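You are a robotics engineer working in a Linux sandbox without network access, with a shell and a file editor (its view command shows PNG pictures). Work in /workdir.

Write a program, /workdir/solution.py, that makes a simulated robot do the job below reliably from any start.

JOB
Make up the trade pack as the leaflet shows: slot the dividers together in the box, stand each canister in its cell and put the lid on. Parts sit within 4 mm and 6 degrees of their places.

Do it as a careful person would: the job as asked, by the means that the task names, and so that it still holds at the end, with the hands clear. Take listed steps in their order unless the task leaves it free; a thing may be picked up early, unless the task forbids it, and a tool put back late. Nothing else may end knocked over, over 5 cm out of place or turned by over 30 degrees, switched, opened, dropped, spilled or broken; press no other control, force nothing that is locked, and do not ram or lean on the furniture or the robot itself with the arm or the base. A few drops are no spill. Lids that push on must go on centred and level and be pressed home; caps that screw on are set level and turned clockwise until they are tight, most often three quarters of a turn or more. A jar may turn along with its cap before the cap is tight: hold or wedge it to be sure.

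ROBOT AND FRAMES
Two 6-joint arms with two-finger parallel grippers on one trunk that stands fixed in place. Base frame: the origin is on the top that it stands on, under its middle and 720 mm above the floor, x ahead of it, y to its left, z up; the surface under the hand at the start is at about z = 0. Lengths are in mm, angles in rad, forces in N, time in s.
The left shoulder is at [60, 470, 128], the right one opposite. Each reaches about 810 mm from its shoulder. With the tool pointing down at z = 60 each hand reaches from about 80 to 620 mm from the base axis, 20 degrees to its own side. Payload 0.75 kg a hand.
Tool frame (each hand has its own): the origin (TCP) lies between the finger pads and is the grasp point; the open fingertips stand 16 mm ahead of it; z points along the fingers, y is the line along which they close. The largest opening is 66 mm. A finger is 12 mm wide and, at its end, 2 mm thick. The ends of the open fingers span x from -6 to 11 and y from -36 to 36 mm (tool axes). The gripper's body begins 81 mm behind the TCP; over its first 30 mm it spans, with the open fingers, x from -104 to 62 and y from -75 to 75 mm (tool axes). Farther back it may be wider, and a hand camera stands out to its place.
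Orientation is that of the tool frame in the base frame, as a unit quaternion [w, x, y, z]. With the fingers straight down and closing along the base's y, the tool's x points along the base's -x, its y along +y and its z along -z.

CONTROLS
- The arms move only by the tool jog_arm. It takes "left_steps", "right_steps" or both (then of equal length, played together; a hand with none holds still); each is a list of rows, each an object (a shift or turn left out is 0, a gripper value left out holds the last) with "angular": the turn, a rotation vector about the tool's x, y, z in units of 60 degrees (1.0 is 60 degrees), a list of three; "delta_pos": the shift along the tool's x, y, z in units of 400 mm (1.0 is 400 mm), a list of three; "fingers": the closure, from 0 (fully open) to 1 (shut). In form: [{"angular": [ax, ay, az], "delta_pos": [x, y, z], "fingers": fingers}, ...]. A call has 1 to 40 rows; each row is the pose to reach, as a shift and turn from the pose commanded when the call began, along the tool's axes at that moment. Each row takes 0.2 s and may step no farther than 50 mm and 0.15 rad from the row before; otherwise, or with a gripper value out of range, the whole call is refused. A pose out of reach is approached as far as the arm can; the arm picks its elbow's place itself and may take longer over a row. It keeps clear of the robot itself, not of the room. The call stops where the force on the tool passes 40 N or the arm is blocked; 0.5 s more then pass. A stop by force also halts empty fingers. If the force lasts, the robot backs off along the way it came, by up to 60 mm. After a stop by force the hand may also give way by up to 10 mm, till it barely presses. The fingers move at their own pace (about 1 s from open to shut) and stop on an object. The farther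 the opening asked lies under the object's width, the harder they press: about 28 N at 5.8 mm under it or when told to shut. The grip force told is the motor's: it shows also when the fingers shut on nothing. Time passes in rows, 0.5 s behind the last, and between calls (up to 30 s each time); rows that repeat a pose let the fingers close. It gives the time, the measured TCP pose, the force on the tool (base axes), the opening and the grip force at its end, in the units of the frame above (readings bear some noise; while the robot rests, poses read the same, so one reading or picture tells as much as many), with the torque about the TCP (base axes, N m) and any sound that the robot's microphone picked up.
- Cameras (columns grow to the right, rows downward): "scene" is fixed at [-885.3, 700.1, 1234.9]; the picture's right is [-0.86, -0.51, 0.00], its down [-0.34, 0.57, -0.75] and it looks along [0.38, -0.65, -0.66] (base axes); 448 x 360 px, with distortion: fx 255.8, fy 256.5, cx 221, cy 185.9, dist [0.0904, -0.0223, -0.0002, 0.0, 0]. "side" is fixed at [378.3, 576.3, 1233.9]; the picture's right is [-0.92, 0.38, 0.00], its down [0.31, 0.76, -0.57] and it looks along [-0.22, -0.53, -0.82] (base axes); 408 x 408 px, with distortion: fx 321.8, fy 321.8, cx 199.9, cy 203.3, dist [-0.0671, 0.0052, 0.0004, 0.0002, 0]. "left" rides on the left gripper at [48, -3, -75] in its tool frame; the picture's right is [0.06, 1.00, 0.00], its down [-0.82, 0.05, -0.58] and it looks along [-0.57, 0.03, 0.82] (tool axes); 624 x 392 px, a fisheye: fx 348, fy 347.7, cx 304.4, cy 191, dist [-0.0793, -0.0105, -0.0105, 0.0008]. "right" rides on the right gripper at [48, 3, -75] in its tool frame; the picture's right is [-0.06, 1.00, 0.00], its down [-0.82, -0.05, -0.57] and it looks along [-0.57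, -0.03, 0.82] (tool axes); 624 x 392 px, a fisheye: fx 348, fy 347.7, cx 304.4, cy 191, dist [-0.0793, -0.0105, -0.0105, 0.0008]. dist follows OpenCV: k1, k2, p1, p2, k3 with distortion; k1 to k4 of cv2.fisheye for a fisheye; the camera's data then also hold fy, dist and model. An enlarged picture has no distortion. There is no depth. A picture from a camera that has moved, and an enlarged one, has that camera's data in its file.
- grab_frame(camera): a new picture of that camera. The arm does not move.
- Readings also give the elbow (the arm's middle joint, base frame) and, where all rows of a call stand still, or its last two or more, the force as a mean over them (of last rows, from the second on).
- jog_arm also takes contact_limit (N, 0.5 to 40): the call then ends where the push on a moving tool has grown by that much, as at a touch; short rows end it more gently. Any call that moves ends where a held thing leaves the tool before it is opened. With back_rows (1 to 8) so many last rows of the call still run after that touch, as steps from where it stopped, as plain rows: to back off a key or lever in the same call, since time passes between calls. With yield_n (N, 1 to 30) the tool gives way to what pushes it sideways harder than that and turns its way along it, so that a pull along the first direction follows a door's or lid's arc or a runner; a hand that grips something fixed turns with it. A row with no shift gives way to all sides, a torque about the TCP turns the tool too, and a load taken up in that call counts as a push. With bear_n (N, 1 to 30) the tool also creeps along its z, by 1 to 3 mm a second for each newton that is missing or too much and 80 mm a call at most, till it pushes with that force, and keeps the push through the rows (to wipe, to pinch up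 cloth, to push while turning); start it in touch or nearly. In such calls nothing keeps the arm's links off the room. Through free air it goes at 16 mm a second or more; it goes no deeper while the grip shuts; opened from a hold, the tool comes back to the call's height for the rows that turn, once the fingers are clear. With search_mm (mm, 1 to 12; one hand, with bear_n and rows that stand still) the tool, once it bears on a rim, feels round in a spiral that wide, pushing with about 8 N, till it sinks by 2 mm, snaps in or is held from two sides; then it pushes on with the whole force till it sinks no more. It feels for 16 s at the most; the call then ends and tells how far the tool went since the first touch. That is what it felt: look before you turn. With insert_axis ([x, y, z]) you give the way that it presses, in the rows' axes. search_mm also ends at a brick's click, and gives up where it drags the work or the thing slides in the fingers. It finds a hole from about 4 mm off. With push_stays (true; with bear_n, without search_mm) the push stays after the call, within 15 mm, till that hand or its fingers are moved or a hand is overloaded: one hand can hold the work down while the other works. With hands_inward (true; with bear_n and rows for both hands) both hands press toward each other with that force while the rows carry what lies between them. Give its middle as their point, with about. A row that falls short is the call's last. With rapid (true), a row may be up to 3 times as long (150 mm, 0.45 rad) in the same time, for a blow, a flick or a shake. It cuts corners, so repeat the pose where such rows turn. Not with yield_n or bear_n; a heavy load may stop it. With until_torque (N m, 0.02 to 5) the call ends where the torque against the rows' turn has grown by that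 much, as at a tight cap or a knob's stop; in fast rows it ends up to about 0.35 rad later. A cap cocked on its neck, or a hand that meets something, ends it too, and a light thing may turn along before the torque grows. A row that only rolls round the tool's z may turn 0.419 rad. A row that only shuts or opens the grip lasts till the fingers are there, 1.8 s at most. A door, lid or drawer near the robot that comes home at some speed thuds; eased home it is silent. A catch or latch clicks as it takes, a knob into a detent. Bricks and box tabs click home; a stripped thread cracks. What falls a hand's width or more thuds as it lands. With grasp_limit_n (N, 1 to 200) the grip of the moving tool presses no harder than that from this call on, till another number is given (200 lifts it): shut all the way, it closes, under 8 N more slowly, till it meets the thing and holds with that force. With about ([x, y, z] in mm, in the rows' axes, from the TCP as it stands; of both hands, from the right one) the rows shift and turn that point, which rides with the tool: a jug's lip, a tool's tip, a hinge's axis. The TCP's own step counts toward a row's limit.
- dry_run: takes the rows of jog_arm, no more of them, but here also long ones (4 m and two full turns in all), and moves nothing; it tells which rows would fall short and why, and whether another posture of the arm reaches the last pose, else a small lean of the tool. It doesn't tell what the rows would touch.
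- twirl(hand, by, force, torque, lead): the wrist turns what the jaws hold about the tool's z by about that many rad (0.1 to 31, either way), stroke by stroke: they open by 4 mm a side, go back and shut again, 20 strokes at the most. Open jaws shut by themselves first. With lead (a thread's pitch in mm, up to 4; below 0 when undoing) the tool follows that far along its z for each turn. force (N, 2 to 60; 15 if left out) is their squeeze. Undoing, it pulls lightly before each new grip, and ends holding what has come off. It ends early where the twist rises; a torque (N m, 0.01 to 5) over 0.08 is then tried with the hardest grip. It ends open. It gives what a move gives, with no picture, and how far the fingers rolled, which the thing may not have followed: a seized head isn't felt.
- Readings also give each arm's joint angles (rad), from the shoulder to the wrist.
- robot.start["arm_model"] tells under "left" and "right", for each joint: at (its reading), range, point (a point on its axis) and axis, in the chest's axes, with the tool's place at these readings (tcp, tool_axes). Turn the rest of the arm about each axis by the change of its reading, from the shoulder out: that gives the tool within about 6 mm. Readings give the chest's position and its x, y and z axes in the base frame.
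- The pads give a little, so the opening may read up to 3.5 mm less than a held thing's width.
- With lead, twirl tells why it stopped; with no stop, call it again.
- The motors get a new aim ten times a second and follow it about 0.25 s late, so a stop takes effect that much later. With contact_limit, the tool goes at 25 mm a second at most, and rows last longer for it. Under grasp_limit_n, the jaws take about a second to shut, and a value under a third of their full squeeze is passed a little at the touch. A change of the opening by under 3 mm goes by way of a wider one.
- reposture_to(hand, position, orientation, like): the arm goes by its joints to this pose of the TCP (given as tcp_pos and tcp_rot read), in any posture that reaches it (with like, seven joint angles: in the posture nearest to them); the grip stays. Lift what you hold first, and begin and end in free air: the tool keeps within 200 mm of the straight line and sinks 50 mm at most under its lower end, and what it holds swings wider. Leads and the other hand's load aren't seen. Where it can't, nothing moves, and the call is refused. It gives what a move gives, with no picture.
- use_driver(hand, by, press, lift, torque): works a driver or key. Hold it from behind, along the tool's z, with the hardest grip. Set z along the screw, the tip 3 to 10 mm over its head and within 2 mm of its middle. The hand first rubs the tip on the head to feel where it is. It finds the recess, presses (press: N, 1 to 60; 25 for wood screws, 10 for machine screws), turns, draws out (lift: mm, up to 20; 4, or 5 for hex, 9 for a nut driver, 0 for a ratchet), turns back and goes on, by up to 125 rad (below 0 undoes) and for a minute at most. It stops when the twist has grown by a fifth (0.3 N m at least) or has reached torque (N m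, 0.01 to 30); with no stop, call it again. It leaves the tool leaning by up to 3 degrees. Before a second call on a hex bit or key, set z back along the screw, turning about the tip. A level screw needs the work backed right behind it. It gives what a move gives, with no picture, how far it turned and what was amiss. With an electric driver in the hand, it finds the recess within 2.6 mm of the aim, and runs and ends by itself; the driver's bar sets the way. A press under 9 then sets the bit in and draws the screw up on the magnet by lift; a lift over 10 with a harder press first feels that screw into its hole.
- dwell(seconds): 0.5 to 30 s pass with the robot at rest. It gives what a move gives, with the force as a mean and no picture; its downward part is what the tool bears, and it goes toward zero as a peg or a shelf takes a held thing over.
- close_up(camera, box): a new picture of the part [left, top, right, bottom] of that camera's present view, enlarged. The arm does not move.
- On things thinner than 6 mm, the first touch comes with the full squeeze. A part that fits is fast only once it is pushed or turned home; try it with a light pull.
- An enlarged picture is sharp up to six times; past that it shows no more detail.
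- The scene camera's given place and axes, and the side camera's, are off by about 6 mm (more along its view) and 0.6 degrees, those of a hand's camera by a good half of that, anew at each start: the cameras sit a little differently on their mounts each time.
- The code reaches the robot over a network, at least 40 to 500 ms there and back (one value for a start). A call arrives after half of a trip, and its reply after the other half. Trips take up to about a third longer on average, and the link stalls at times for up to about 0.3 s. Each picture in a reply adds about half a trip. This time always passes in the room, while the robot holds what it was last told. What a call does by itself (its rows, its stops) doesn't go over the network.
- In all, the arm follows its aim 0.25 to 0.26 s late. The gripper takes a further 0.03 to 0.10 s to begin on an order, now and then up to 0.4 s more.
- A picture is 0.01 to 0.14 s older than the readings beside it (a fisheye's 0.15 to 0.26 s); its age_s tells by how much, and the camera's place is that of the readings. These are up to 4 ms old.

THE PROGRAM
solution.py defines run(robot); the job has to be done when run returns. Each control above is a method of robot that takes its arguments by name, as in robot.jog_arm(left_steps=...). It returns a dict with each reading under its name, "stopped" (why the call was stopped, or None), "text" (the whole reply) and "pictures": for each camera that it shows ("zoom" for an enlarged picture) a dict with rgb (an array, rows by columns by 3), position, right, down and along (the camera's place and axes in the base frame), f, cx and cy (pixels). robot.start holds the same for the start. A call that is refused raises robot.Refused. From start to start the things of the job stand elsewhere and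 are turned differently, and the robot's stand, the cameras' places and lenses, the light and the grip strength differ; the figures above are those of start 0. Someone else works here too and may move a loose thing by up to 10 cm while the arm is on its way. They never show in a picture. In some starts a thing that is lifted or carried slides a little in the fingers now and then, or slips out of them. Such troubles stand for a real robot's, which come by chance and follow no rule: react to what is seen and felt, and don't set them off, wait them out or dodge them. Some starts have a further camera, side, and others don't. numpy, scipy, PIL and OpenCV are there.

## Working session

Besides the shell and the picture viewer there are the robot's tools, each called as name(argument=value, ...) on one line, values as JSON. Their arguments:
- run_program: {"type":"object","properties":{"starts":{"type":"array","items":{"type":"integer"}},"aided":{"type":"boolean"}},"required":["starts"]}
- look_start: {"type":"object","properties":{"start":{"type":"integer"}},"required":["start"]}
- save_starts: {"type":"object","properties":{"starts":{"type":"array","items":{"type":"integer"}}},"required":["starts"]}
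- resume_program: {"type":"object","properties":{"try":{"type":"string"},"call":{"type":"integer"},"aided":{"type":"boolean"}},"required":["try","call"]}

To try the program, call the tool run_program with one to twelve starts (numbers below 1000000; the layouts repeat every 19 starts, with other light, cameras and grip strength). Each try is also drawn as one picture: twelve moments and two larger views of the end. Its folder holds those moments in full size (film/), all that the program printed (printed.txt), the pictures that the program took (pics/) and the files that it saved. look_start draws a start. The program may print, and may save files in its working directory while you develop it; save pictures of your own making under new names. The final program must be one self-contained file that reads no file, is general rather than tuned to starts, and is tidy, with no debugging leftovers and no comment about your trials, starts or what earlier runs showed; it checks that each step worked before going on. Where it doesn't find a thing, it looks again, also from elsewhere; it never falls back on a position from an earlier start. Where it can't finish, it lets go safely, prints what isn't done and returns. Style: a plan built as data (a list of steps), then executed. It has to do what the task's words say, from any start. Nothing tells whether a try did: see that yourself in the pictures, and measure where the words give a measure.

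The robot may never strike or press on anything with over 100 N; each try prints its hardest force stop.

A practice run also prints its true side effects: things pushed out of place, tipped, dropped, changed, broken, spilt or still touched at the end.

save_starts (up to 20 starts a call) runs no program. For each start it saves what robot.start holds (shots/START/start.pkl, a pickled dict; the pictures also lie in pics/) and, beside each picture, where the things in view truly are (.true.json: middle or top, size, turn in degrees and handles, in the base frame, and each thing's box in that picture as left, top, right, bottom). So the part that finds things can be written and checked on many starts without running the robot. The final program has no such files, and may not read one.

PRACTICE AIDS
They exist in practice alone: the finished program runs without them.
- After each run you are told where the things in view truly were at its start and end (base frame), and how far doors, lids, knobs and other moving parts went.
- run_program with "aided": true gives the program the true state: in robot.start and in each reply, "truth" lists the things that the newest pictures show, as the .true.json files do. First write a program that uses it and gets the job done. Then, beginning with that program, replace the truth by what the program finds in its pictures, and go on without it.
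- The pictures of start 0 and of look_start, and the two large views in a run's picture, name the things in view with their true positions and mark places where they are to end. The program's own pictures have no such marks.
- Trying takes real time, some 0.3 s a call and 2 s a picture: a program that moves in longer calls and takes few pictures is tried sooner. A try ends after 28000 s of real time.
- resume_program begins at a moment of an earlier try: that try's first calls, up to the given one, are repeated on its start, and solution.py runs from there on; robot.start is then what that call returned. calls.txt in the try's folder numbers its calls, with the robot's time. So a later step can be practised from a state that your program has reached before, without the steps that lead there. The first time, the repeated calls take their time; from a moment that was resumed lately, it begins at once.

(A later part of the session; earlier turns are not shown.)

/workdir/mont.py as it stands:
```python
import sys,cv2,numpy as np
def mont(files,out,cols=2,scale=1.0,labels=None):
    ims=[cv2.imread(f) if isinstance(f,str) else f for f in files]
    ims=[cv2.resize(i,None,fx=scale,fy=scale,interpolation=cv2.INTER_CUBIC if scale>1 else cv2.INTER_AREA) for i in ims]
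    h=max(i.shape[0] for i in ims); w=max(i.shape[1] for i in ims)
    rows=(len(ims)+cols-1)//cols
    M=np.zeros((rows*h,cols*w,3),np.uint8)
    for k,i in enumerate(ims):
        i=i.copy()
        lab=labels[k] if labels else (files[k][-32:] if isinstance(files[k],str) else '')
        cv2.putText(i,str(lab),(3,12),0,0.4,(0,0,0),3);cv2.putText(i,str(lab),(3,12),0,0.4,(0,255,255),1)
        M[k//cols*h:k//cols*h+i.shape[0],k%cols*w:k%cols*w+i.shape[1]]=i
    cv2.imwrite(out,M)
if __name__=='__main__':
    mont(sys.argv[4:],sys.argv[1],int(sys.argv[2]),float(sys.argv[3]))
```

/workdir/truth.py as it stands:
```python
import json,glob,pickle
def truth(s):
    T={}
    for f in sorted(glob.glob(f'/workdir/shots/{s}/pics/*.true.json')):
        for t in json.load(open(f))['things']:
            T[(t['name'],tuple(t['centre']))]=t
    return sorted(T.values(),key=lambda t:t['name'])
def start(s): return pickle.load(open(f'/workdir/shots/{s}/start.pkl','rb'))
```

```bash
cd /workdir; python3 mont.py v/a.png 4 0.65 $(for s in 7 14 19 1000; do ls runs/005_start$s/pics/*zoom.png | tail -1; done) $(for s in 7 14 19 1000; do ls runs/005_start$s/pics/*zoom.png | head -1; done); cat runs/005_start14/calls.txt runs/005_start7/calls.txt; python3 -c "
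import cv2
from mont import mont
a=cv2.imread('runs/004_start10/pics/014_left.png')[335:392,115:185][::-1,::-1]
b=cv2.imread('runs/003_start10/pics/008_zoom.png')[70:180,265:370]
mont([cv2.resize(a,None,fx=7,fy=7,interpolation=cv2.INTER_CUBIC),cv2.resize(b,None,fx=4,fy=4,interpolation=cv2.INTER_CUBIC)],'v/b.png')"
```

```text
1 2.4 s reposture_to
2 4.3 s reposture_to
3 5.4 s dwell
4 5.5 s grab_frame
5 5.5 s grab_frame
6 5.6 s close_up
7 5.8 s close_up
1 2.4 s reposture_to
2 4.7 s reposture_to
3 5.9 s dwell
4 6.2 s grab_frame
5 6.5 s grab_frame
6 6.8 s close_up
7 7.3 s close_up
```

View /workdir/v/a.png

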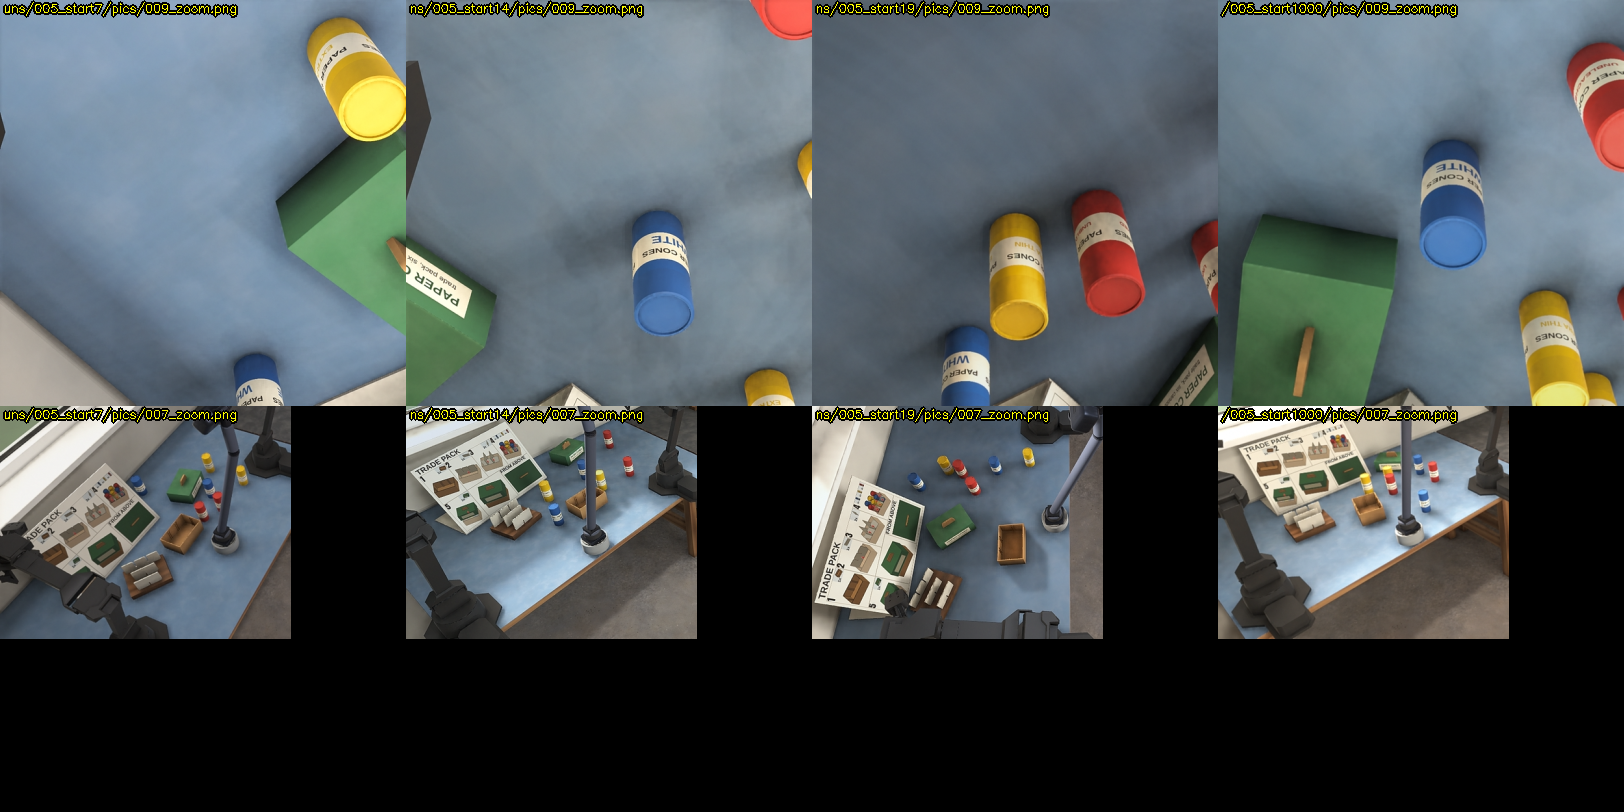

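View /workdir/v/b.png

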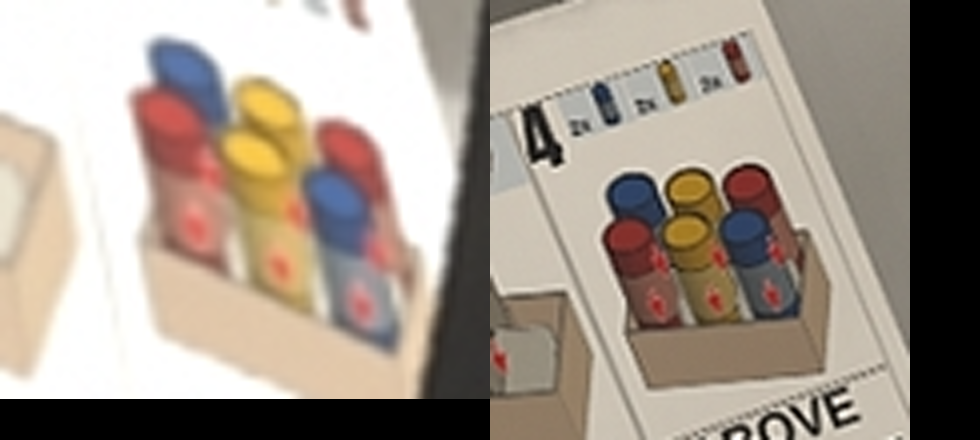

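```bash
cd /workdir
cat > kin.py <<'E'
import numpy as np, cv2, time, pickle
from scipy.spatial.transform import Rotation as Rot
def q2R(q): return Rot.from_quat([q[1],q[2],q[3],q[0]]).as_matrix()
def R2q(R): q=Rot.from_matrix(R).as_quat(); return [float(q[3]),*map(float,q[:3])]
def rv(v): return cv2.Rodrigues(np.asarray(v,float))[0]
def lg(R): return Rot.from_matrix(R).as_rotvec()
DOWN=np.diag([-1.,1,-1])
def ori(yaw,pitch=0): return rv([0,0,np.radians(yaw)])@rv([0,-np.radians(pitch),0])@DOWN
def P(p,R=np.eye(3)):
    T=np.eye(4);T[:3,:3]=R;T[:3,3]=p;return T
inv=np.linalg.inv
J6=[0,1,3,4,5,6]
class Kin:
    def __init__(s,st,h):
        m=st['arm_model'][h];c=np.array(st['chest position'])
        s.at=np.array(m['at'])[J6];s.pt=np.array(m['point'])[J6]+c;s.ax=np.array(m['axis'])[J6];s.ax/=np.linalg.norm(s.ax,axis=1)[:,None]
        s.T0=P(np.array(m['tcp'])+c,Rot.from_matrix(np.array(m['tool_axes']).T).as_matrix())
    def fk(s,q,jac=False):
        T=np.eye(4);A=[];B=[]
        for i in range(6):
            A.append(T[:3,:3]@s.ax[i]);B.append(T[:3,:3]@s.pt[i]+T[:3,3])
            R=rv(s.ax[i]*(q[i]-s.at[i]));T=T@P(s.pt[i]-R@s.pt[i],R)
        T=T@s.T0
        if not jac: return T
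        A=np.array(A);return T,np.c_[np.cross(A,T[:3,3]-np.array(B)),A].T
    def ik(s,T,q):
        q=np.array(q,float)
        for _ in range(60):
            F,J=s.fk(q,True);e=np.r_[T[:3,3]-F[:3,3],lg(T[:3,:3]@F[:3,:3].T)]
            d=np.linalg.lstsq(J,e,rcond=None)[0];q+=d*min(1,.3/max(1e-9,abs(d).max()))
            if abs(d).max()<1e-7:break
        return q
class A:
    def __init__(s,robot,h,log):
        s.r=robot;s.h=h;s.k=Kin(robot.start,h);s.log=log;s.rd(robot.start)
    def rd(s,r): s.q=np.array(r[s.h+'_joint angles'])[J6];s.T=P(r[s.h+'_tcp_pos'],q2R(r[s.h+'_tcp_rot']));s.last=r
    def rep(s,T,tag='rep'):
        r=s.r.reposture_to(hand=s.h,position=T[:3,3].tolist(),orientation=R2q(T[:3,:3]));s.rd(r);s.C=T;s.qc=s.k.ik(T,s.q);s.log.append((tag,s.h,s.qc,r))
    def rows(s,Ts,tag='',f=None,**kw):
        rows=[]
        for T in Ts:
            D=inv(s.C)@T;rows.append(dict(delta_pos=(D[:3,3]/400).tolist(),angular=(lg(D[:3,:3])/(np.pi/3)).tolist()))
            if f is not None: rows[-1]['fingers']=f
        r=s.r.jog_arm(**{s.h+'_steps':rows},**kw);s.rd(r);s.C=Ts[-1];s.qc=s.k.ik(s.C,s.q);s.log.append((tag,s.h,s.qc,r))
        if r['stopped']:print(r['stopped'])
    def line(s,T,tag='',step=35,**kw):
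        D=inv(s.C)@T;w=lg(D[:3,:3]);n=int(max(np.linalg.norm(D[:3,3])/step,np.linalg.norm(w)/.13))+1
        s.rows([s.C@P(D[:3,3]*k/n,rv(w*k/n)) for k in range(1,n+1)],tag,**kw)
    def dwell(s,t=.5): r=s.r.dwell(seconds=t);s.rd(r);s.log.append(('dwell',s.h,s.qc,r))
    def pic(s,box=None):
        r=s.r.grab_frame(camera=s.h) if box is None else s.r.close_up(camera=s.h,box=box)
        s.log.append(('pic',s.h,s.qc,r))
E
cat kin.py > solution.py; cat >> solution.py <<'E'
def run(robot):
    log=[('start',None,None,robot.start)];rng=np.random.default_rng(1)
    for h,sg in (('left',1),('right',-1)):
        a=A(robot,h,log)
        a.rep(P([300,sg*400,260],ori(-sg*40)))
        a.pic();a.pic([154,40,454,340]);a.rows([a.C],'grip',f=1);a.dwell();a.pic();a.pic([154,40,454,340]);a.rows([a.C],'grip',f=.5);a.dwell();a.pic();a.pic([154,40,454,340]);a.rows([a.C],'grip',f=0)
        a.line(P([270,sg*40-18,170],ori(-sg*63)));a.dwell();a.dwell();a.dwell(3)
        q0=a.qc.copy()
        for j in range(6):
            st=.004 if j<3 else .008
            for k in [6,4,2,1,0,-1,-2,-3,-4,-5,-6,-4,-2,0,2,4]:
                q=q0.copy();q[j]+=k*st;a.rows([a.k.fk(q)],'j%d'%j)
                if k in (6,-6):a.dwell();a.pic()
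        for i in range(14):
            yaw=-sg*63+rng.uniform(-140,140);R=ori(yaw,rng.uniform(-5,15));d=rng.uniform(190,280)
            c=np.array([292,-18,50])-R@np.array([-.42,rng.uniform(-.1,.1),.91])*d
            T=P(c-R@[48,0,-75],R)
            a.line(P([290,-18,230],ori(-sg*63)));a.line(T,'far');a.dwell();a.pic();a.pic([124,10,484,370])
        a.line(P([290,-18,230],ori(-sg*63)))
        a.line(P([300,sg*400,260],ori(-sg*40)))
    pickle.dump(log,open('log.pkl','wb'))
E
```

```text
(no output)
```

run_program(starts=[10,29,48], aided=true)

```text
start 10: the program ran to its end; ended at 575 s after 416 calls; force stops 0; side effects: trade leaflet is still touched; picture: runs/006_start10/film.png
truly, at the start (base frame, mm): trade box middle [292.0, -18.0, 29.0], turned 27.0 degrees; long divider middle [265.0, 178.0, 40.0], turned -102.0 degrees; short divider middle [221.0, 187.0, 40.0], turned -102.0 degrees; short divider middle [176.0, 196.0, 40.0], turned -102.0 degrees; red canister middle [225.0, -294.0, 47.0], turned 152.0 degrees; red canister middle [130.0, -275.0, 47.0], turned 108.0 degrees; yellow canister middle [152.0, -123.0, 47.0], turned -129.0 degrees; yellow canister middle [168.0, 47.0, 47.0], turned 104.0 degrees; blue canister middle [177.0, -392.0, 47.0], turned -140.0 degrees; blue canister middle [292.0, -179.0, 47.0], turned -30.0 degrees; trade box lid middle [434.0, -325.0, 42.0], turned -123.0 degrees; divider rack middle [221.0, 187.0, 12.0], turned -102.0 degrees; leaflet middle [494.0, 60.0, 133.0], turned -90.0 degrees
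truly, at the end (base frame, mm): trade box middle [292.0, -18.0, 29.0], turned 27.0 degrees; long divider middle [265.0, 178.0, 40.0], turned -102.0 degrees; short divider middle [221.0, 187.0, 40.0], turned -102.0 degrees; short divider middle [176.0, 196.0, 40.0], turned -102.0 degrees; red canister middle [225.0, -294.0, 47.0], turned 152.0 degrees; red canister middle [130.0, -275.0, 47.0], turned 108.0 degrees; yellow canister middle [152.0, -123.0, 47.0], turned -129.0 degrees; yellow canister middle [168.0, 47.0, 47.0], turned 104.0 degrees; blue canister middle [177.0, -392.0, 47.0], turned -140.0 degrees; blue canister middle [292.0, -179.0, 47.0], turned -30.0 degrees; trade box lid middle [434.0, -325.0, 42.0], turned -123.0 degrees; leaflet middle [521.0, 65.0, 143.0], turned -90.0 degrees; divider rack middle [221.0, 187.0, 12.0], turned -102.0 degrees

start 29: the program ran to its end; ended at 444 s after 416 calls; force stops 0; side effects: trade leaflet is still touched; picture: runs/006_start29/film.png
truly, at the start (base frame, mm): trade box middle [292.0, -18.0, 29.0], turned 27.0 degrees; long divider middle [265.0, 178.0, 40.0], turned -102.0 degrees; short divider middle [221.0, 187.0, 40.0], turned -102.0 degrees; short divider middle [176.0, 196.0, 40.0], turned -102.0 degrees; red canister middle [225.0, -294.0, 47.0], turned 152.0 degrees; red canister middle [130.0, -275.0, 47.0], turned 108.0 degrees; yellow canister middle [152.0, -123.0, 47.0], turned -129.0 degrees; yellow canister middle [168.0, 47.0, 47.0], turned 104.0 degrees; blue canister middle [177.0, -392.0, 47.0], turned -140.0 degrees; blue canister middle [292.0, -179.0, 47.0], turned -30.0 degrees; trade box lid middle [434.0, -325.0, 42.0], turned -123.0 degrees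; divider rack middle [221.0, 187.0, 12.0], turned -102.0 degrees; leaflet middle [494.0, 60.0, 133.0], turned -90.0 degrees
truly, at the end (base frame, mm): trade box middle [292.0, -18.0, 29.0], turned 27.0 degrees; long divider middle [265.0, 178.0, 40.0], turned -102.0 degrees; short divider middle [221.0, 187.0, 40.0], turned -102.0 degrees; short divider middle [176.0, 196.0, 40.0], turned -102.0 degrees; red canister middle [225.0, -294.0, 47.0], turned 152.0 degrees; red canister middle [130.0, -275.0, 47.0], turned 108.0 degrees; yellow canister middle [152.0, -123.0, 47.0], turned -129.0 degrees; yellow canister middle [168.0, 47.0, 47.0], turned 104.0 degrees; blue canister middle [177.0, -392.0, 47.0], turned -140.0 degrees; blue canister middle [292.0, -179.0, 47.0], turned -30.0 degrees; trade box lid middle [434.0, -325.0, 42.0], turned -123.0 degrees; leaflet middle [518.0, 65.0, 142.0], turned -90.0 degrees; divider rack middle [221.0, 187.0, 12.0], turned -102.0 degrees

start 48: the program ran to its end; ended at 432 s after 416 calls; force stops 1, the hardest at 40 N; side effects: none; picture: runs/006_start48/film.png
truly, at the start (base frame, mm): trade box middle [292.0, -18.0, 29.0], turned 27.0 degrees; long divider middle [265.0, 178.0, 40.0], turned -102.0 degrees; short divider middle [221.0, 187.0, 40.0], turned -102.0 degrees; short divider middle [176.0, 196.0, 40.0], turned -102.0 degrees; red canister middle [225.0, -294.0, 47.0], turned 152.0 degrees; red canister middle [130.0, -275.0, 47.0], turned 108.0 degrees; yellow canister middle [152.0, -123.0, 47.0], turned -129.0 degrees; yellow canister middle [168.0, 47.0, 47.0], turned 104.0 degrees; blue canister middle [177.0, -392.0, 47.0], turned -140.0 degrees; blue canister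 middle [292.0, -179.0, 47.0], turned -30.0 degrees; trade box lid middle [434.0, -325.0, 42.0], turned -123.0 degrees; divider rack middle [221.0, 187.0, 12.0], turned -102.0 degrees; leaflet middle [494.0, 60.0, 133.0], turned -90.0 degrees
truly, at the end (base frame, mm): trade box middle [292.0, -18.0, 29.0], turned 27.0 degrees; long divider middle [265.0, 178.0, 40.0], turned -102.0 degrees; short divider middle [221.0, 187.0, 40.0], turned -102.0 degrees; short divider middle [176.0, 196.0, 40.0], turned -102.0 degrees; red canister middle [225.0, -294.0, 47.0], turned 152.0 degrees; red canister middle [130.0, -275.0, 47.0], turned 108.0 degrees; yellow canister middle [152.0, -123.0, 47.0], turned -129.0 degrees; yellow canister middle [168.0, 47.0, 47.0], turned 104.0 degrees; blue canister middle [177.0, -392.0, 47.0], turned -140.0 degrees; blue canister middle [292.0, -179.0, 47.0], turned -30.0 degrees; trade box lid middle [434.0, -325.0, 42.0], turned -123.0 degrees; leaflet middle [494.0, 60.0, 133.0], turned -90.0 degrees; divider rack middle [221.0, 187.0, 12.0], turned -102.0 degrees
stopped in row 10 (right hand): the force on the tool passed its limit at 40 N (the readings are from after the stop) (hand on the other arm); the commanded pose is now the measured one
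```

```bash
cd /workdir; cat > an1.py <<'E'
from kin import *
np.set_printoptions(precision=1,suppress=True,linewidth=200)
for s in (10,29,48):
    log=pickle.load(open(f'runs/006_start{s}/log.pkl','rb'));st=log[0][3]
    for h in ('left','right'):
        k=Kin(st,h);E=[];print('==',s,h)
        rows={}
        for tag,hh,qc,r in log[1:]:
            if hh!=h or tag=='pic':continue
            q=np.array(r[h+'_joint angles'])[J6];T=k.fk(q);E.append(np.r_[T[:3,3]-r[h+'_tcp_pos'],1000*lg(T[:3,:3]@q2R(r[h+'_tcp_rot']).T)])
            if tag[:1]=='j': j=int(tag[1]);rows.setdefault(j,[]).append((qc[j],q[j]))
            elif s==10 and h=='left' and tag in('far','','rep','grip') and len(E)<140: print(tag,r['clock'],(q-qc)*1000,r[h+'_ft_force'],r[h+'_grip_width'],[l for l in r['text'].split('\n') if not l.startswith(('left','right','chest','clock'))])
        print('fk err',np.mean(E,0),np.std(E,0))
        for j,v in rows.items():
            v=np.array(v);print(j,((v[:,1]-v[4,0])*1000).round().astype(int))
E
python3 an1.py
```

```text
== 10 left
rep 1.4 [-0.5 16.2 -0.6  0.3 -1.8  7.6] [4.9, -0.5, 3.2] 66.0 []
grip 4.7 [ 0.5 16.2  0.4  0.3 -0.8  1.6] [3.2, -2.1, 1.1] 0.0 []
grip 9.2 [ 0.5 15.2  2.4  0.3  1.2  1.6] [3.7, -0.9, 1.1] 32.8 []
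grip 13.6 [ 4.5 15.2  2.4 -2.7  1.2  3.6] [5.2, -1.2, 4.4] 65.9 []
 17.2 [ 1.6  6.5 18.7 -0.  -4.5 -2. ] [-4.0, 8.8, -3.7] 65.9 []
 166.1 [ 2.6 23.4  0.   2.  -7.7 10.1] [-1.6, 0.8, 0.7] 65.9 []
far 167.9 [  3.1  22.6  49.4  -0.4 -29.7   5.2] [4.1, -10.0, 0.3] 65.9 []
 172.6 [-1.4 29.7 -0.  -3.  -6.  10.1] [-4.0, 7.1, -2.1] 65.9 []
far 175.2 [ -0.8 -12.6 113.6  -2.9 -66.7   6.1] [7.2, -11.6, 3.2] 65.9 []
 180.6 [ -1.4  18.    0.    5.  -10.3   1.1] [-1.9, 4.7, -0.8] 65.9 []
far 181.9 [ -4.6 -21.1 140.8  -0.6 -74.3  -4.9] [5.7, -13.4, 3.2] 65.9 []
 186.2 [ 0.6 26.6  0.   5.  -3.9 14.1] [-3.8, 8.8, -1.8] 65.9 []
far 188.7 [  1.    7.4  73.7  -5.7 -43.1   1.4] [6.1, -10.2, 0.7] 65.9 []
 194.0 [-1.4 26.7  0.   5.  -2.1  0.1] [-3.0, 8.8, -3.5] 65.9 []
far 197.9 [   0.8 -274.8  605.6   -5.9 -309.6   -6.4] [-6.2, 8.3, -1.8] 65.9 []
 204.6 [-1.4 26.1  0.   2.  -9.4 -1.9] [0.1, -1.7, 0.6] 65.9 []
far 207.7 [  -1.2 -120.6  332.9    5.5 -175.9    6. ] [0.2, 0.4, -3.2] 65.9 []
 213.9 [ 2.6 22.9 -0.  -2.  -6.2  7.1] [-3.3, 5.3, -0.6] 65.9 []
far 216.0 [ -102.   -141.8   140.1    62.6  -110.4 -1824.2] [0.3, -0.1, 1.5] 65.9 []
fk err [ 0.1 -0.1  0.  -0.2 -0.1  0.1] [0.3 0.2 0.3 1.2 0.9 1. ]
0 [ 25  20  11   8   2  -1  -5  -8 -11 -17 -22 -20 -11  -3   4  13]
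1 [33 35 35 35 35 33 31 23 23 21 12 10 10 10 17 24]
2 [ 23  24  21  14  14   3   2  -5  -7 -14 -14 -16  -9   3  12  17]
3 [ 44  31  19  12   5  -5 -14 -19 -26 -37 -44 -37 -21  -5  12  26]
4 [ 36  39  25   9   2  -4  -8 -27 -29 -32 -39 -41 -22  -8   6  30]
5 [ 43  34  20  12   5  -2 -13 -20 -25 -41 -46 -39 -23  -4  12  26]
== 10 right
fk err [-0.2 -0.  -0.1  0.   0.   0.4] [0.3 0.3 0.4 1.2 1.  1.1]
0 [ 21  17   8   5   3   0  -4  -7 -18 -18 -21 -20 -13   0   3  10]
1 [30 30 32 30 30 28 28 27 13 11  4  2  2  4 18 18]
2 [ 27  29  24  22  15  11   4   3  -4  -4 -11 -11  -6   6  15  18]
3 [ 40  38  17  10   5  -3 -10 -21 -28 -35 -42 -37 -23  -3  10  26]
4 [ 38  33  12   7   0  -4  -9 -18 -26 -33 -44 -38 -21 -11  12  16]
5 [ 45  32  17   8  -1  -9 -16 -22 -30 -37 -48 -39 -25 -13  15  27]
== 29 left
fk err [ 0.   0.1 -0.1  0.2 -0.  -0.1] [0.3 0.2 0.3 1.2 1.  1.2]
0 [ 22  21  10   7   5   1  -4  -7 -14 -16 -21 -19  -9  -4   5  14]
1 [34 36 36 36 36 34 27 27 20 20 15 13 13 13 15 25]
2 [ 32  29  27  18  10  10   1   1  -6 -11 -13 -13  -4  -1  18  22]
3 [ 44  33  19  14   3  -3 -10 -19 -28 -37 -44 -35 -16  -3  14  24]
4 [ 43  33  21  12  -2  -2  -9 -25 -26 -37 -53 -42 -21  -5  10  28]
5 [ 43  38  15  10   3  -2 -11 -22 -27 -32 -41 -39 -22  -2  10  24]
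== 29 right
fk err [-0.   0.1  0.   0.2  0.   0.2] [0.3 0.2 0.3 1.2 0.9 1.4]
0 [ 28  22  11   6   2  -1  -6 -10 -13 -17 -22 -19  -8  -1   6  13]
1 [27 27 27 27 27 27 21 21 18 11 11  8  8  8 11 23]
2 [ 26  26  24  16  12  10   7   3  -2  -9 -16 -16  -5  -4   9  21]
3 [ 45  37  17   7   3  -3 -14 -23 -26 -37 -47 -37 -19  -5  12  30]
4 [ 40  38  21  10   9   2 -14 -18 -33 -40 -45 -40 -19  -7   3  19]
5 [ 46  45  24  15   4  -1  -9 -15 -30 -34 -41 -37 -22  -4  17  32]
== 48 left
fk err [-0.1 -0.1 -0.1 -0.1 -0.1 -0.2] [0.3 0.2 0.3 1.2 1.1 1.1]
0 [ 23  22  11   6   4   1  -6 -10 -15 -20 -24 -18 -13  -5   8  11]
1 [27 29 29 29 29 29 29 29 23 16 11  9  9  9 11 22]
2 [ 23  23  21  12  10   7  -4  -4  -5  -9 -14 -14  -7   3  10  19]
3 [ 40  35  23   9   2  -5 -10 -24 -30 -35 -42 -33 -23  -7   9  30]
4 [ 36  35  15  10   5   0  -5 -16 -26 -37 -49 -40 -23   1  10  22]
5 [ 41  34  19  12   6  -9 -15 -18 -27 -34 -51 -37 -22  -4  12  29]
== 48 right
fk err [-0.  -0.1 -0.2 -0.3  0.1 -0.1] [0.2 0.2 0.3 1.2 1.1 1. ]
0 [-122 -125 -132 -136 -143 -148 -153 -158 -164 -170 -170 -170 -165 -153 -143 -134]
1 [-288 -287 -287 -287 -288 -290 -290 -290 -294 -299 -306 -306 -306 -306 -301 -295]
2 [367 369 364 360 355 353 348 345 336 334 331 331 338 346 348 355]
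3 [ 42  40  19  12   5   0 -10 -24 -28 -33 -47 -38 -21  -3  16  24]
4 [ 17   5  -7  -9 -23 -31 -40 -42 -52 -65 -68 -65 -47 -28 -16  -7]
5 [ 24  25  -1  -4 -13 -23 -32 -36 -50 -62 -65 -57 -39 -22  -8   8]
```

View /workdir/runs/006_start10/film.png

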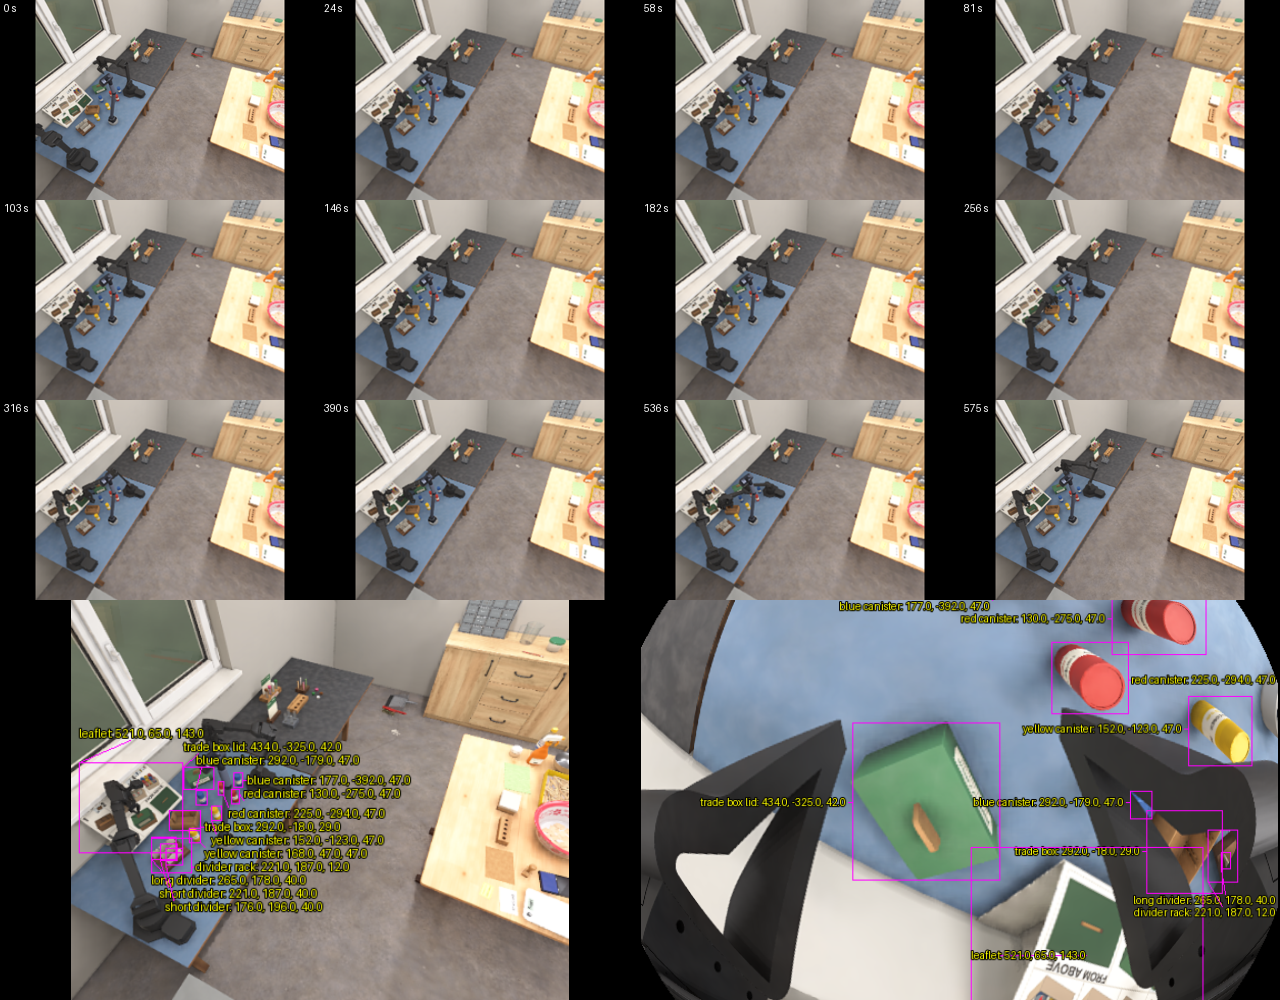

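```bash
cd /workdir; cat > an1.py <<'E'
from kin import *
np.set_printoptions(precision=1,suppress=True,linewidth=200)
import re
seen=set()
for s in (10,29,48):
    log=pickle.load(open(f'runs/006_start{s}/log.pkl','rb'));st=log[0][3]
    for tag,hh,qc,r in log[1:]:
        for l in r['text'].split('\n'):
            k=re.sub(r'[-\d.]+|left|right','',l)
            if k not in seen and len(k)>30: seen.add(k);print(l,'|',r['stopped'],[a for a in r if a not in st])
log=pickle.load(open(f'runs/006_start29/log.pkl','rb'));st=log[0][3];k=Kin(st,'left')
n=0
for tag,hh,qc,r in log[1:]:
    if hh=='left' and tag!='pic':
        n+=1
        if n<13 or 100<n<124:
            q=np.array(r['left_joint angles'])[J6];print(tag,r['clock'],(q-qc)*1000,np.array(r['left_tcp_pos'])-k.fk(qc)[:3,3],r['right_tcp_pos'],r['left_ft_force'])
E
python3 an1.py
```

```text
chest axes: [[1.0, 0.0, 0.0], [0.0, 1.0, 0.0], [0.0, 0.0, 1.0]] | None []
1.73 times; it has an f, cx and cy of its own | None ['1.73 times; it has an f, cx and cy of its own']
left joints allow a turn about the tool's z of: [2.618, -3.316] | None ['left_mean force', 'right_mean force', "left joints allow a turn about the tool's z of"]
left hand out of reach, approached as far as the arm can: row 3 (row 3: the arm is stretched; short by 13.0 mm and 0.0 rad) | None ['left hand out of reach, approached as far as the arm can', "left joints allow a turn about the tool's z of"]
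stops so far: 1, the hardest at 40 N | stopped in row 10 (right hand): the force on the tool passed its limit at 40 N (the readings are from after the stop) (hand on the other arm); the commanded pose is now the measured one ["right joints allow a turn about the tool's z of", 'stops so far', 'stopped in row 10 (right hand)']
stopped in row 10 (right hand): the force on the tool passed its limit at 40 N (the readings are from after the stop) (hand on the other arm); the commanded pose is now the measured one | stopped in row 10 (right hand): the force on the tool passed its limit at 40 N (the readings are from after the stop) (hand on the other arm); the commanded pose is now the measured one ["right joints allow a turn about the tool's z of", 'stops so far', 'stopped in row 10 (right hand)']
rep 1.1 [-3.3 15.  -0.4  0.3 -3.8  4.8] [ 3.  -0.1 -3.4] [395.1, -469.5, 203.2] [4.9, -1.5, 2.0]
grip 3.4 [-0.3 13.   0.6 -1.7  1.2 -2.2] [ 1.1 -0.1 -3.9] [395.0, -469.5, 203.1] [3.7, 0.2, 1.0]
dwell 4.6 [-0.3 13.   0.6 -1.7  1.2 -2.2] [ 1.  -0.1 -3.9] [395.0, -469.5, 203.1] [2.7, -0.5, 1.3]
grip 6.4 [-0.3 13.   2.6 -1.7  1.2 -2.2] [ 0.7 -0.  -3.9] [395.0, -469.5, 203.0] [6.1, -1.5, 3.8]
dwell 7.6 [-0.3 11.   2.6 -1.7  1.2 -2.2] [ 0.6 -0.  -4. ] [395.0, -469.5, 203.0] [5.0, -0.7, 3.2]
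grip 10.3 [-3.3 11.   2.6  2.3  1.2 -4.2] [ 0.6  0.1 -3.9] [394.9, -469.5, 202.9] [-0.5, -0.5, -1.3]
 13.4 [ 1.4  3.7 20.  -2.1 -4.   0.8] [-1.6  2.4 -8.2] [394.9, -469.5, 202.9] [-5.1, 9.8, -4.0]
dwell 14.6 [ 1.4  7.7 15.  -2.1 -4.   2.8] [-1.4  1.6 -7.8] [394.9, -469.5, 202.9] [-4.6, 9.4, -3.6]
dwell 15.8 [ 1.4  7.7 13.  -2.1 -4.   2.8] [-1.3  1.5 -7.7] [394.9, -469.5, 202.9] [-4.5, 10.2, -3.2]
dwell 19.6 [ 1.4  8.7 11.  -2.1 -2.   2.8] [-1.1  1.2 -7.6] [394.9, -469.5, 202.8] [-4.7, 7.7, -2.0]
j0 20.6 [-1.6  8.7 11.   1.9 -0.  -1.2] [-0.1  1.9 -7.8] [394.9, -469.5, 202.8] [-1.6, 4.4, -1.7]
dwell 21.8 [-1.6  8.7 11.  -0.1 -0.  -1.2] [ 0.1  1.9 -7.8] [394.8, -469.5, 202.8] [-2.5, 4.2, -1.3]
j5 107.8 [ 0.4 17.7  6.   1.9 -0.  -5.2] [ -0.4   0.5 -10.8] [394.8, -469.4, 202.9] [0.8, -1.5, -0.1]
dwell 109.0 [-1.6 17.7  8.   2.9 -2.  -5.2] [ -0.4   0.2 -10.8] [394.8, -469.4, 202.9] [1.1, -2.1, 0.9]
j5 110.2 [-1.6 17.7  8.   2.9 -2.   5.8] [ -0.3   0.1 -10.8] [394.8, -469.4, 202.9] [-0.5, 0.3, 0.0]
j5 111.1 [-1.6 17.7  6.   1.9  3.  -1.2] [ -0.6   1.  -10.5] [394.8, -469.4, 202.9] [-1.6, 2.4, -1.0]
j5 112.0 [-1.6 17.7  6.   1.9  3.   1.8] [ -0.6   0.9 -10.4] [394.8, -469.4, 202.9] [-0.6, 2.8, -1.4]
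j5 112.9 [-1.6 17.7  6.   1.9  3.   2.8] [ -0.5   0.7 -10.4] [394.8, -469.4, 202.9] [0.6, 0.2, 0.1]
j5 113.8 [-1.6 17.7  6.   1.9  1.   5.8] [ -0.4   0.6 -10.4] [394.8, -469.4, 202.9] [-0.1, 0.2, 0.4]
j5 114.7 [-1.6 17.7  6.   1.9 -2.   4.8] [ -0.1   0.  -10.4] [394.8, -469.4, 202.9] [3.2, -5.7, 1.6]
j5 115.5 [-1.6 17.7  6.   1.9 -2.   1.8] [  0.    0.  -10.4] [394.8, -469.4, 202.9] [3.0, -5.4, 2.4]
j5 116.4 [-1.6 17.7  6.   1.9 -4.   4.8] [  0.1  -0.1 -10.7] [394.8, -469.4, 202.9] [0.9, -2.0, 1.2]
j5 117.3 [-1.6 17.7  6.  -0.1 -2.   7.8] [  0.1   0.1 -10.7] [394.8, -469.4, 202.9] [-0.1, -0.3, -0.6]
j5 118.2 [-1.6 17.7  8.  -0.1 -5.   6.8] [  0.3  -0.1 -11.1] [394.8, -469.4, 202.9] [2.2, -4.5, 0.3]
dwell 119.4 [-1.6 17.7  8.  -0.1 -2.   3.8] [  0.1   0.4 -11. ] [394.8, -469.4, 202.9] [-2.3, 3.7, -1.5]
j5 120.6 [-1.6 17.7 10.  -0.1 -5.  -7.2] [  0.4   0.1 -11.4] [394.8, -469.4, 202.9] [3.6, -8.1, 2.9]
j5 121.5 [ 0.4 17.7  8.  -0.1 -0.  -6.2] [ -0.1   1.  -11.1] [394.8, -469.4, 202.9] [-2.2, 5.5, -3.2]
j5 122.4 [ 0.4 17.7  8.  -0.1 -0.  -2.2] [ -0.1   1.  -11.1] [394.8, -469.4, 202.9] [0.0, 0.0, -0.3]
j5 123.3 [ 0.4 17.7  8.  -0.1 -0.  -6.2] [ -0.1   0.9 -11. ] [394.8, -469.4, 202.9] [2.1, -3.8, 0.7]
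j5 124.1 [-1.6 17.7  8.  -0.1 -0.  -8.2] [ -0.1   1.  -11. ] [394.8, -469.4, 202.9] [1.5, -4.1, 1.0]
 125.5 [ 2.5 24.7  0.   3.  -6.  11.9] [ -0.3  -4.1 -12.3] [394.8, -469.4, 202.9] [-0.4, 0.5, 0.6]
far 127.1 [  2.9  17.1  54.2  -0.4 -30.    7. ] [ -4.2   7.5 -24.9] [394.9, -469.4, 203.0] [3.2, -9.3, 0.6]
dwell 128.3 [  2.9  13.1  59.2  -2.4 -36.    8. ] [ -4.2   7.7 -24.9] [394.8, -469.4, 203.0] [4.2, -10.1, 0.0]
 130.4 [ 3.5 21.3 -0.  -2.  -4.6  7.9] [ -0.   -3.2 -11.1] [394.9, -469.4, 203.0] [-2.5, 6.9, -1.6]
far 132.8 [  0.9 -14.4 118.   -6.8 -69.2   8.8] [ -3.    5.9 -27.7] [394.9, -469.4, 203.0] [7.8, -12.1, 3.5]
```

```bash
cd /workdir; python3 mont.py v/a.png 4 0.7 shots/{1,3,4,5,6,7,8,9}/pics/000_right.png shots/{11,12,13,14,15,16,17,18}/pics/000_left.png; F=($(ls runs/006_start29/pics/*.png | tail -n +5)); python3 mont.py v/b.png 3 1 ${F[0]} ${F[2]} ${F[4]}
```

```text
(no output)
```

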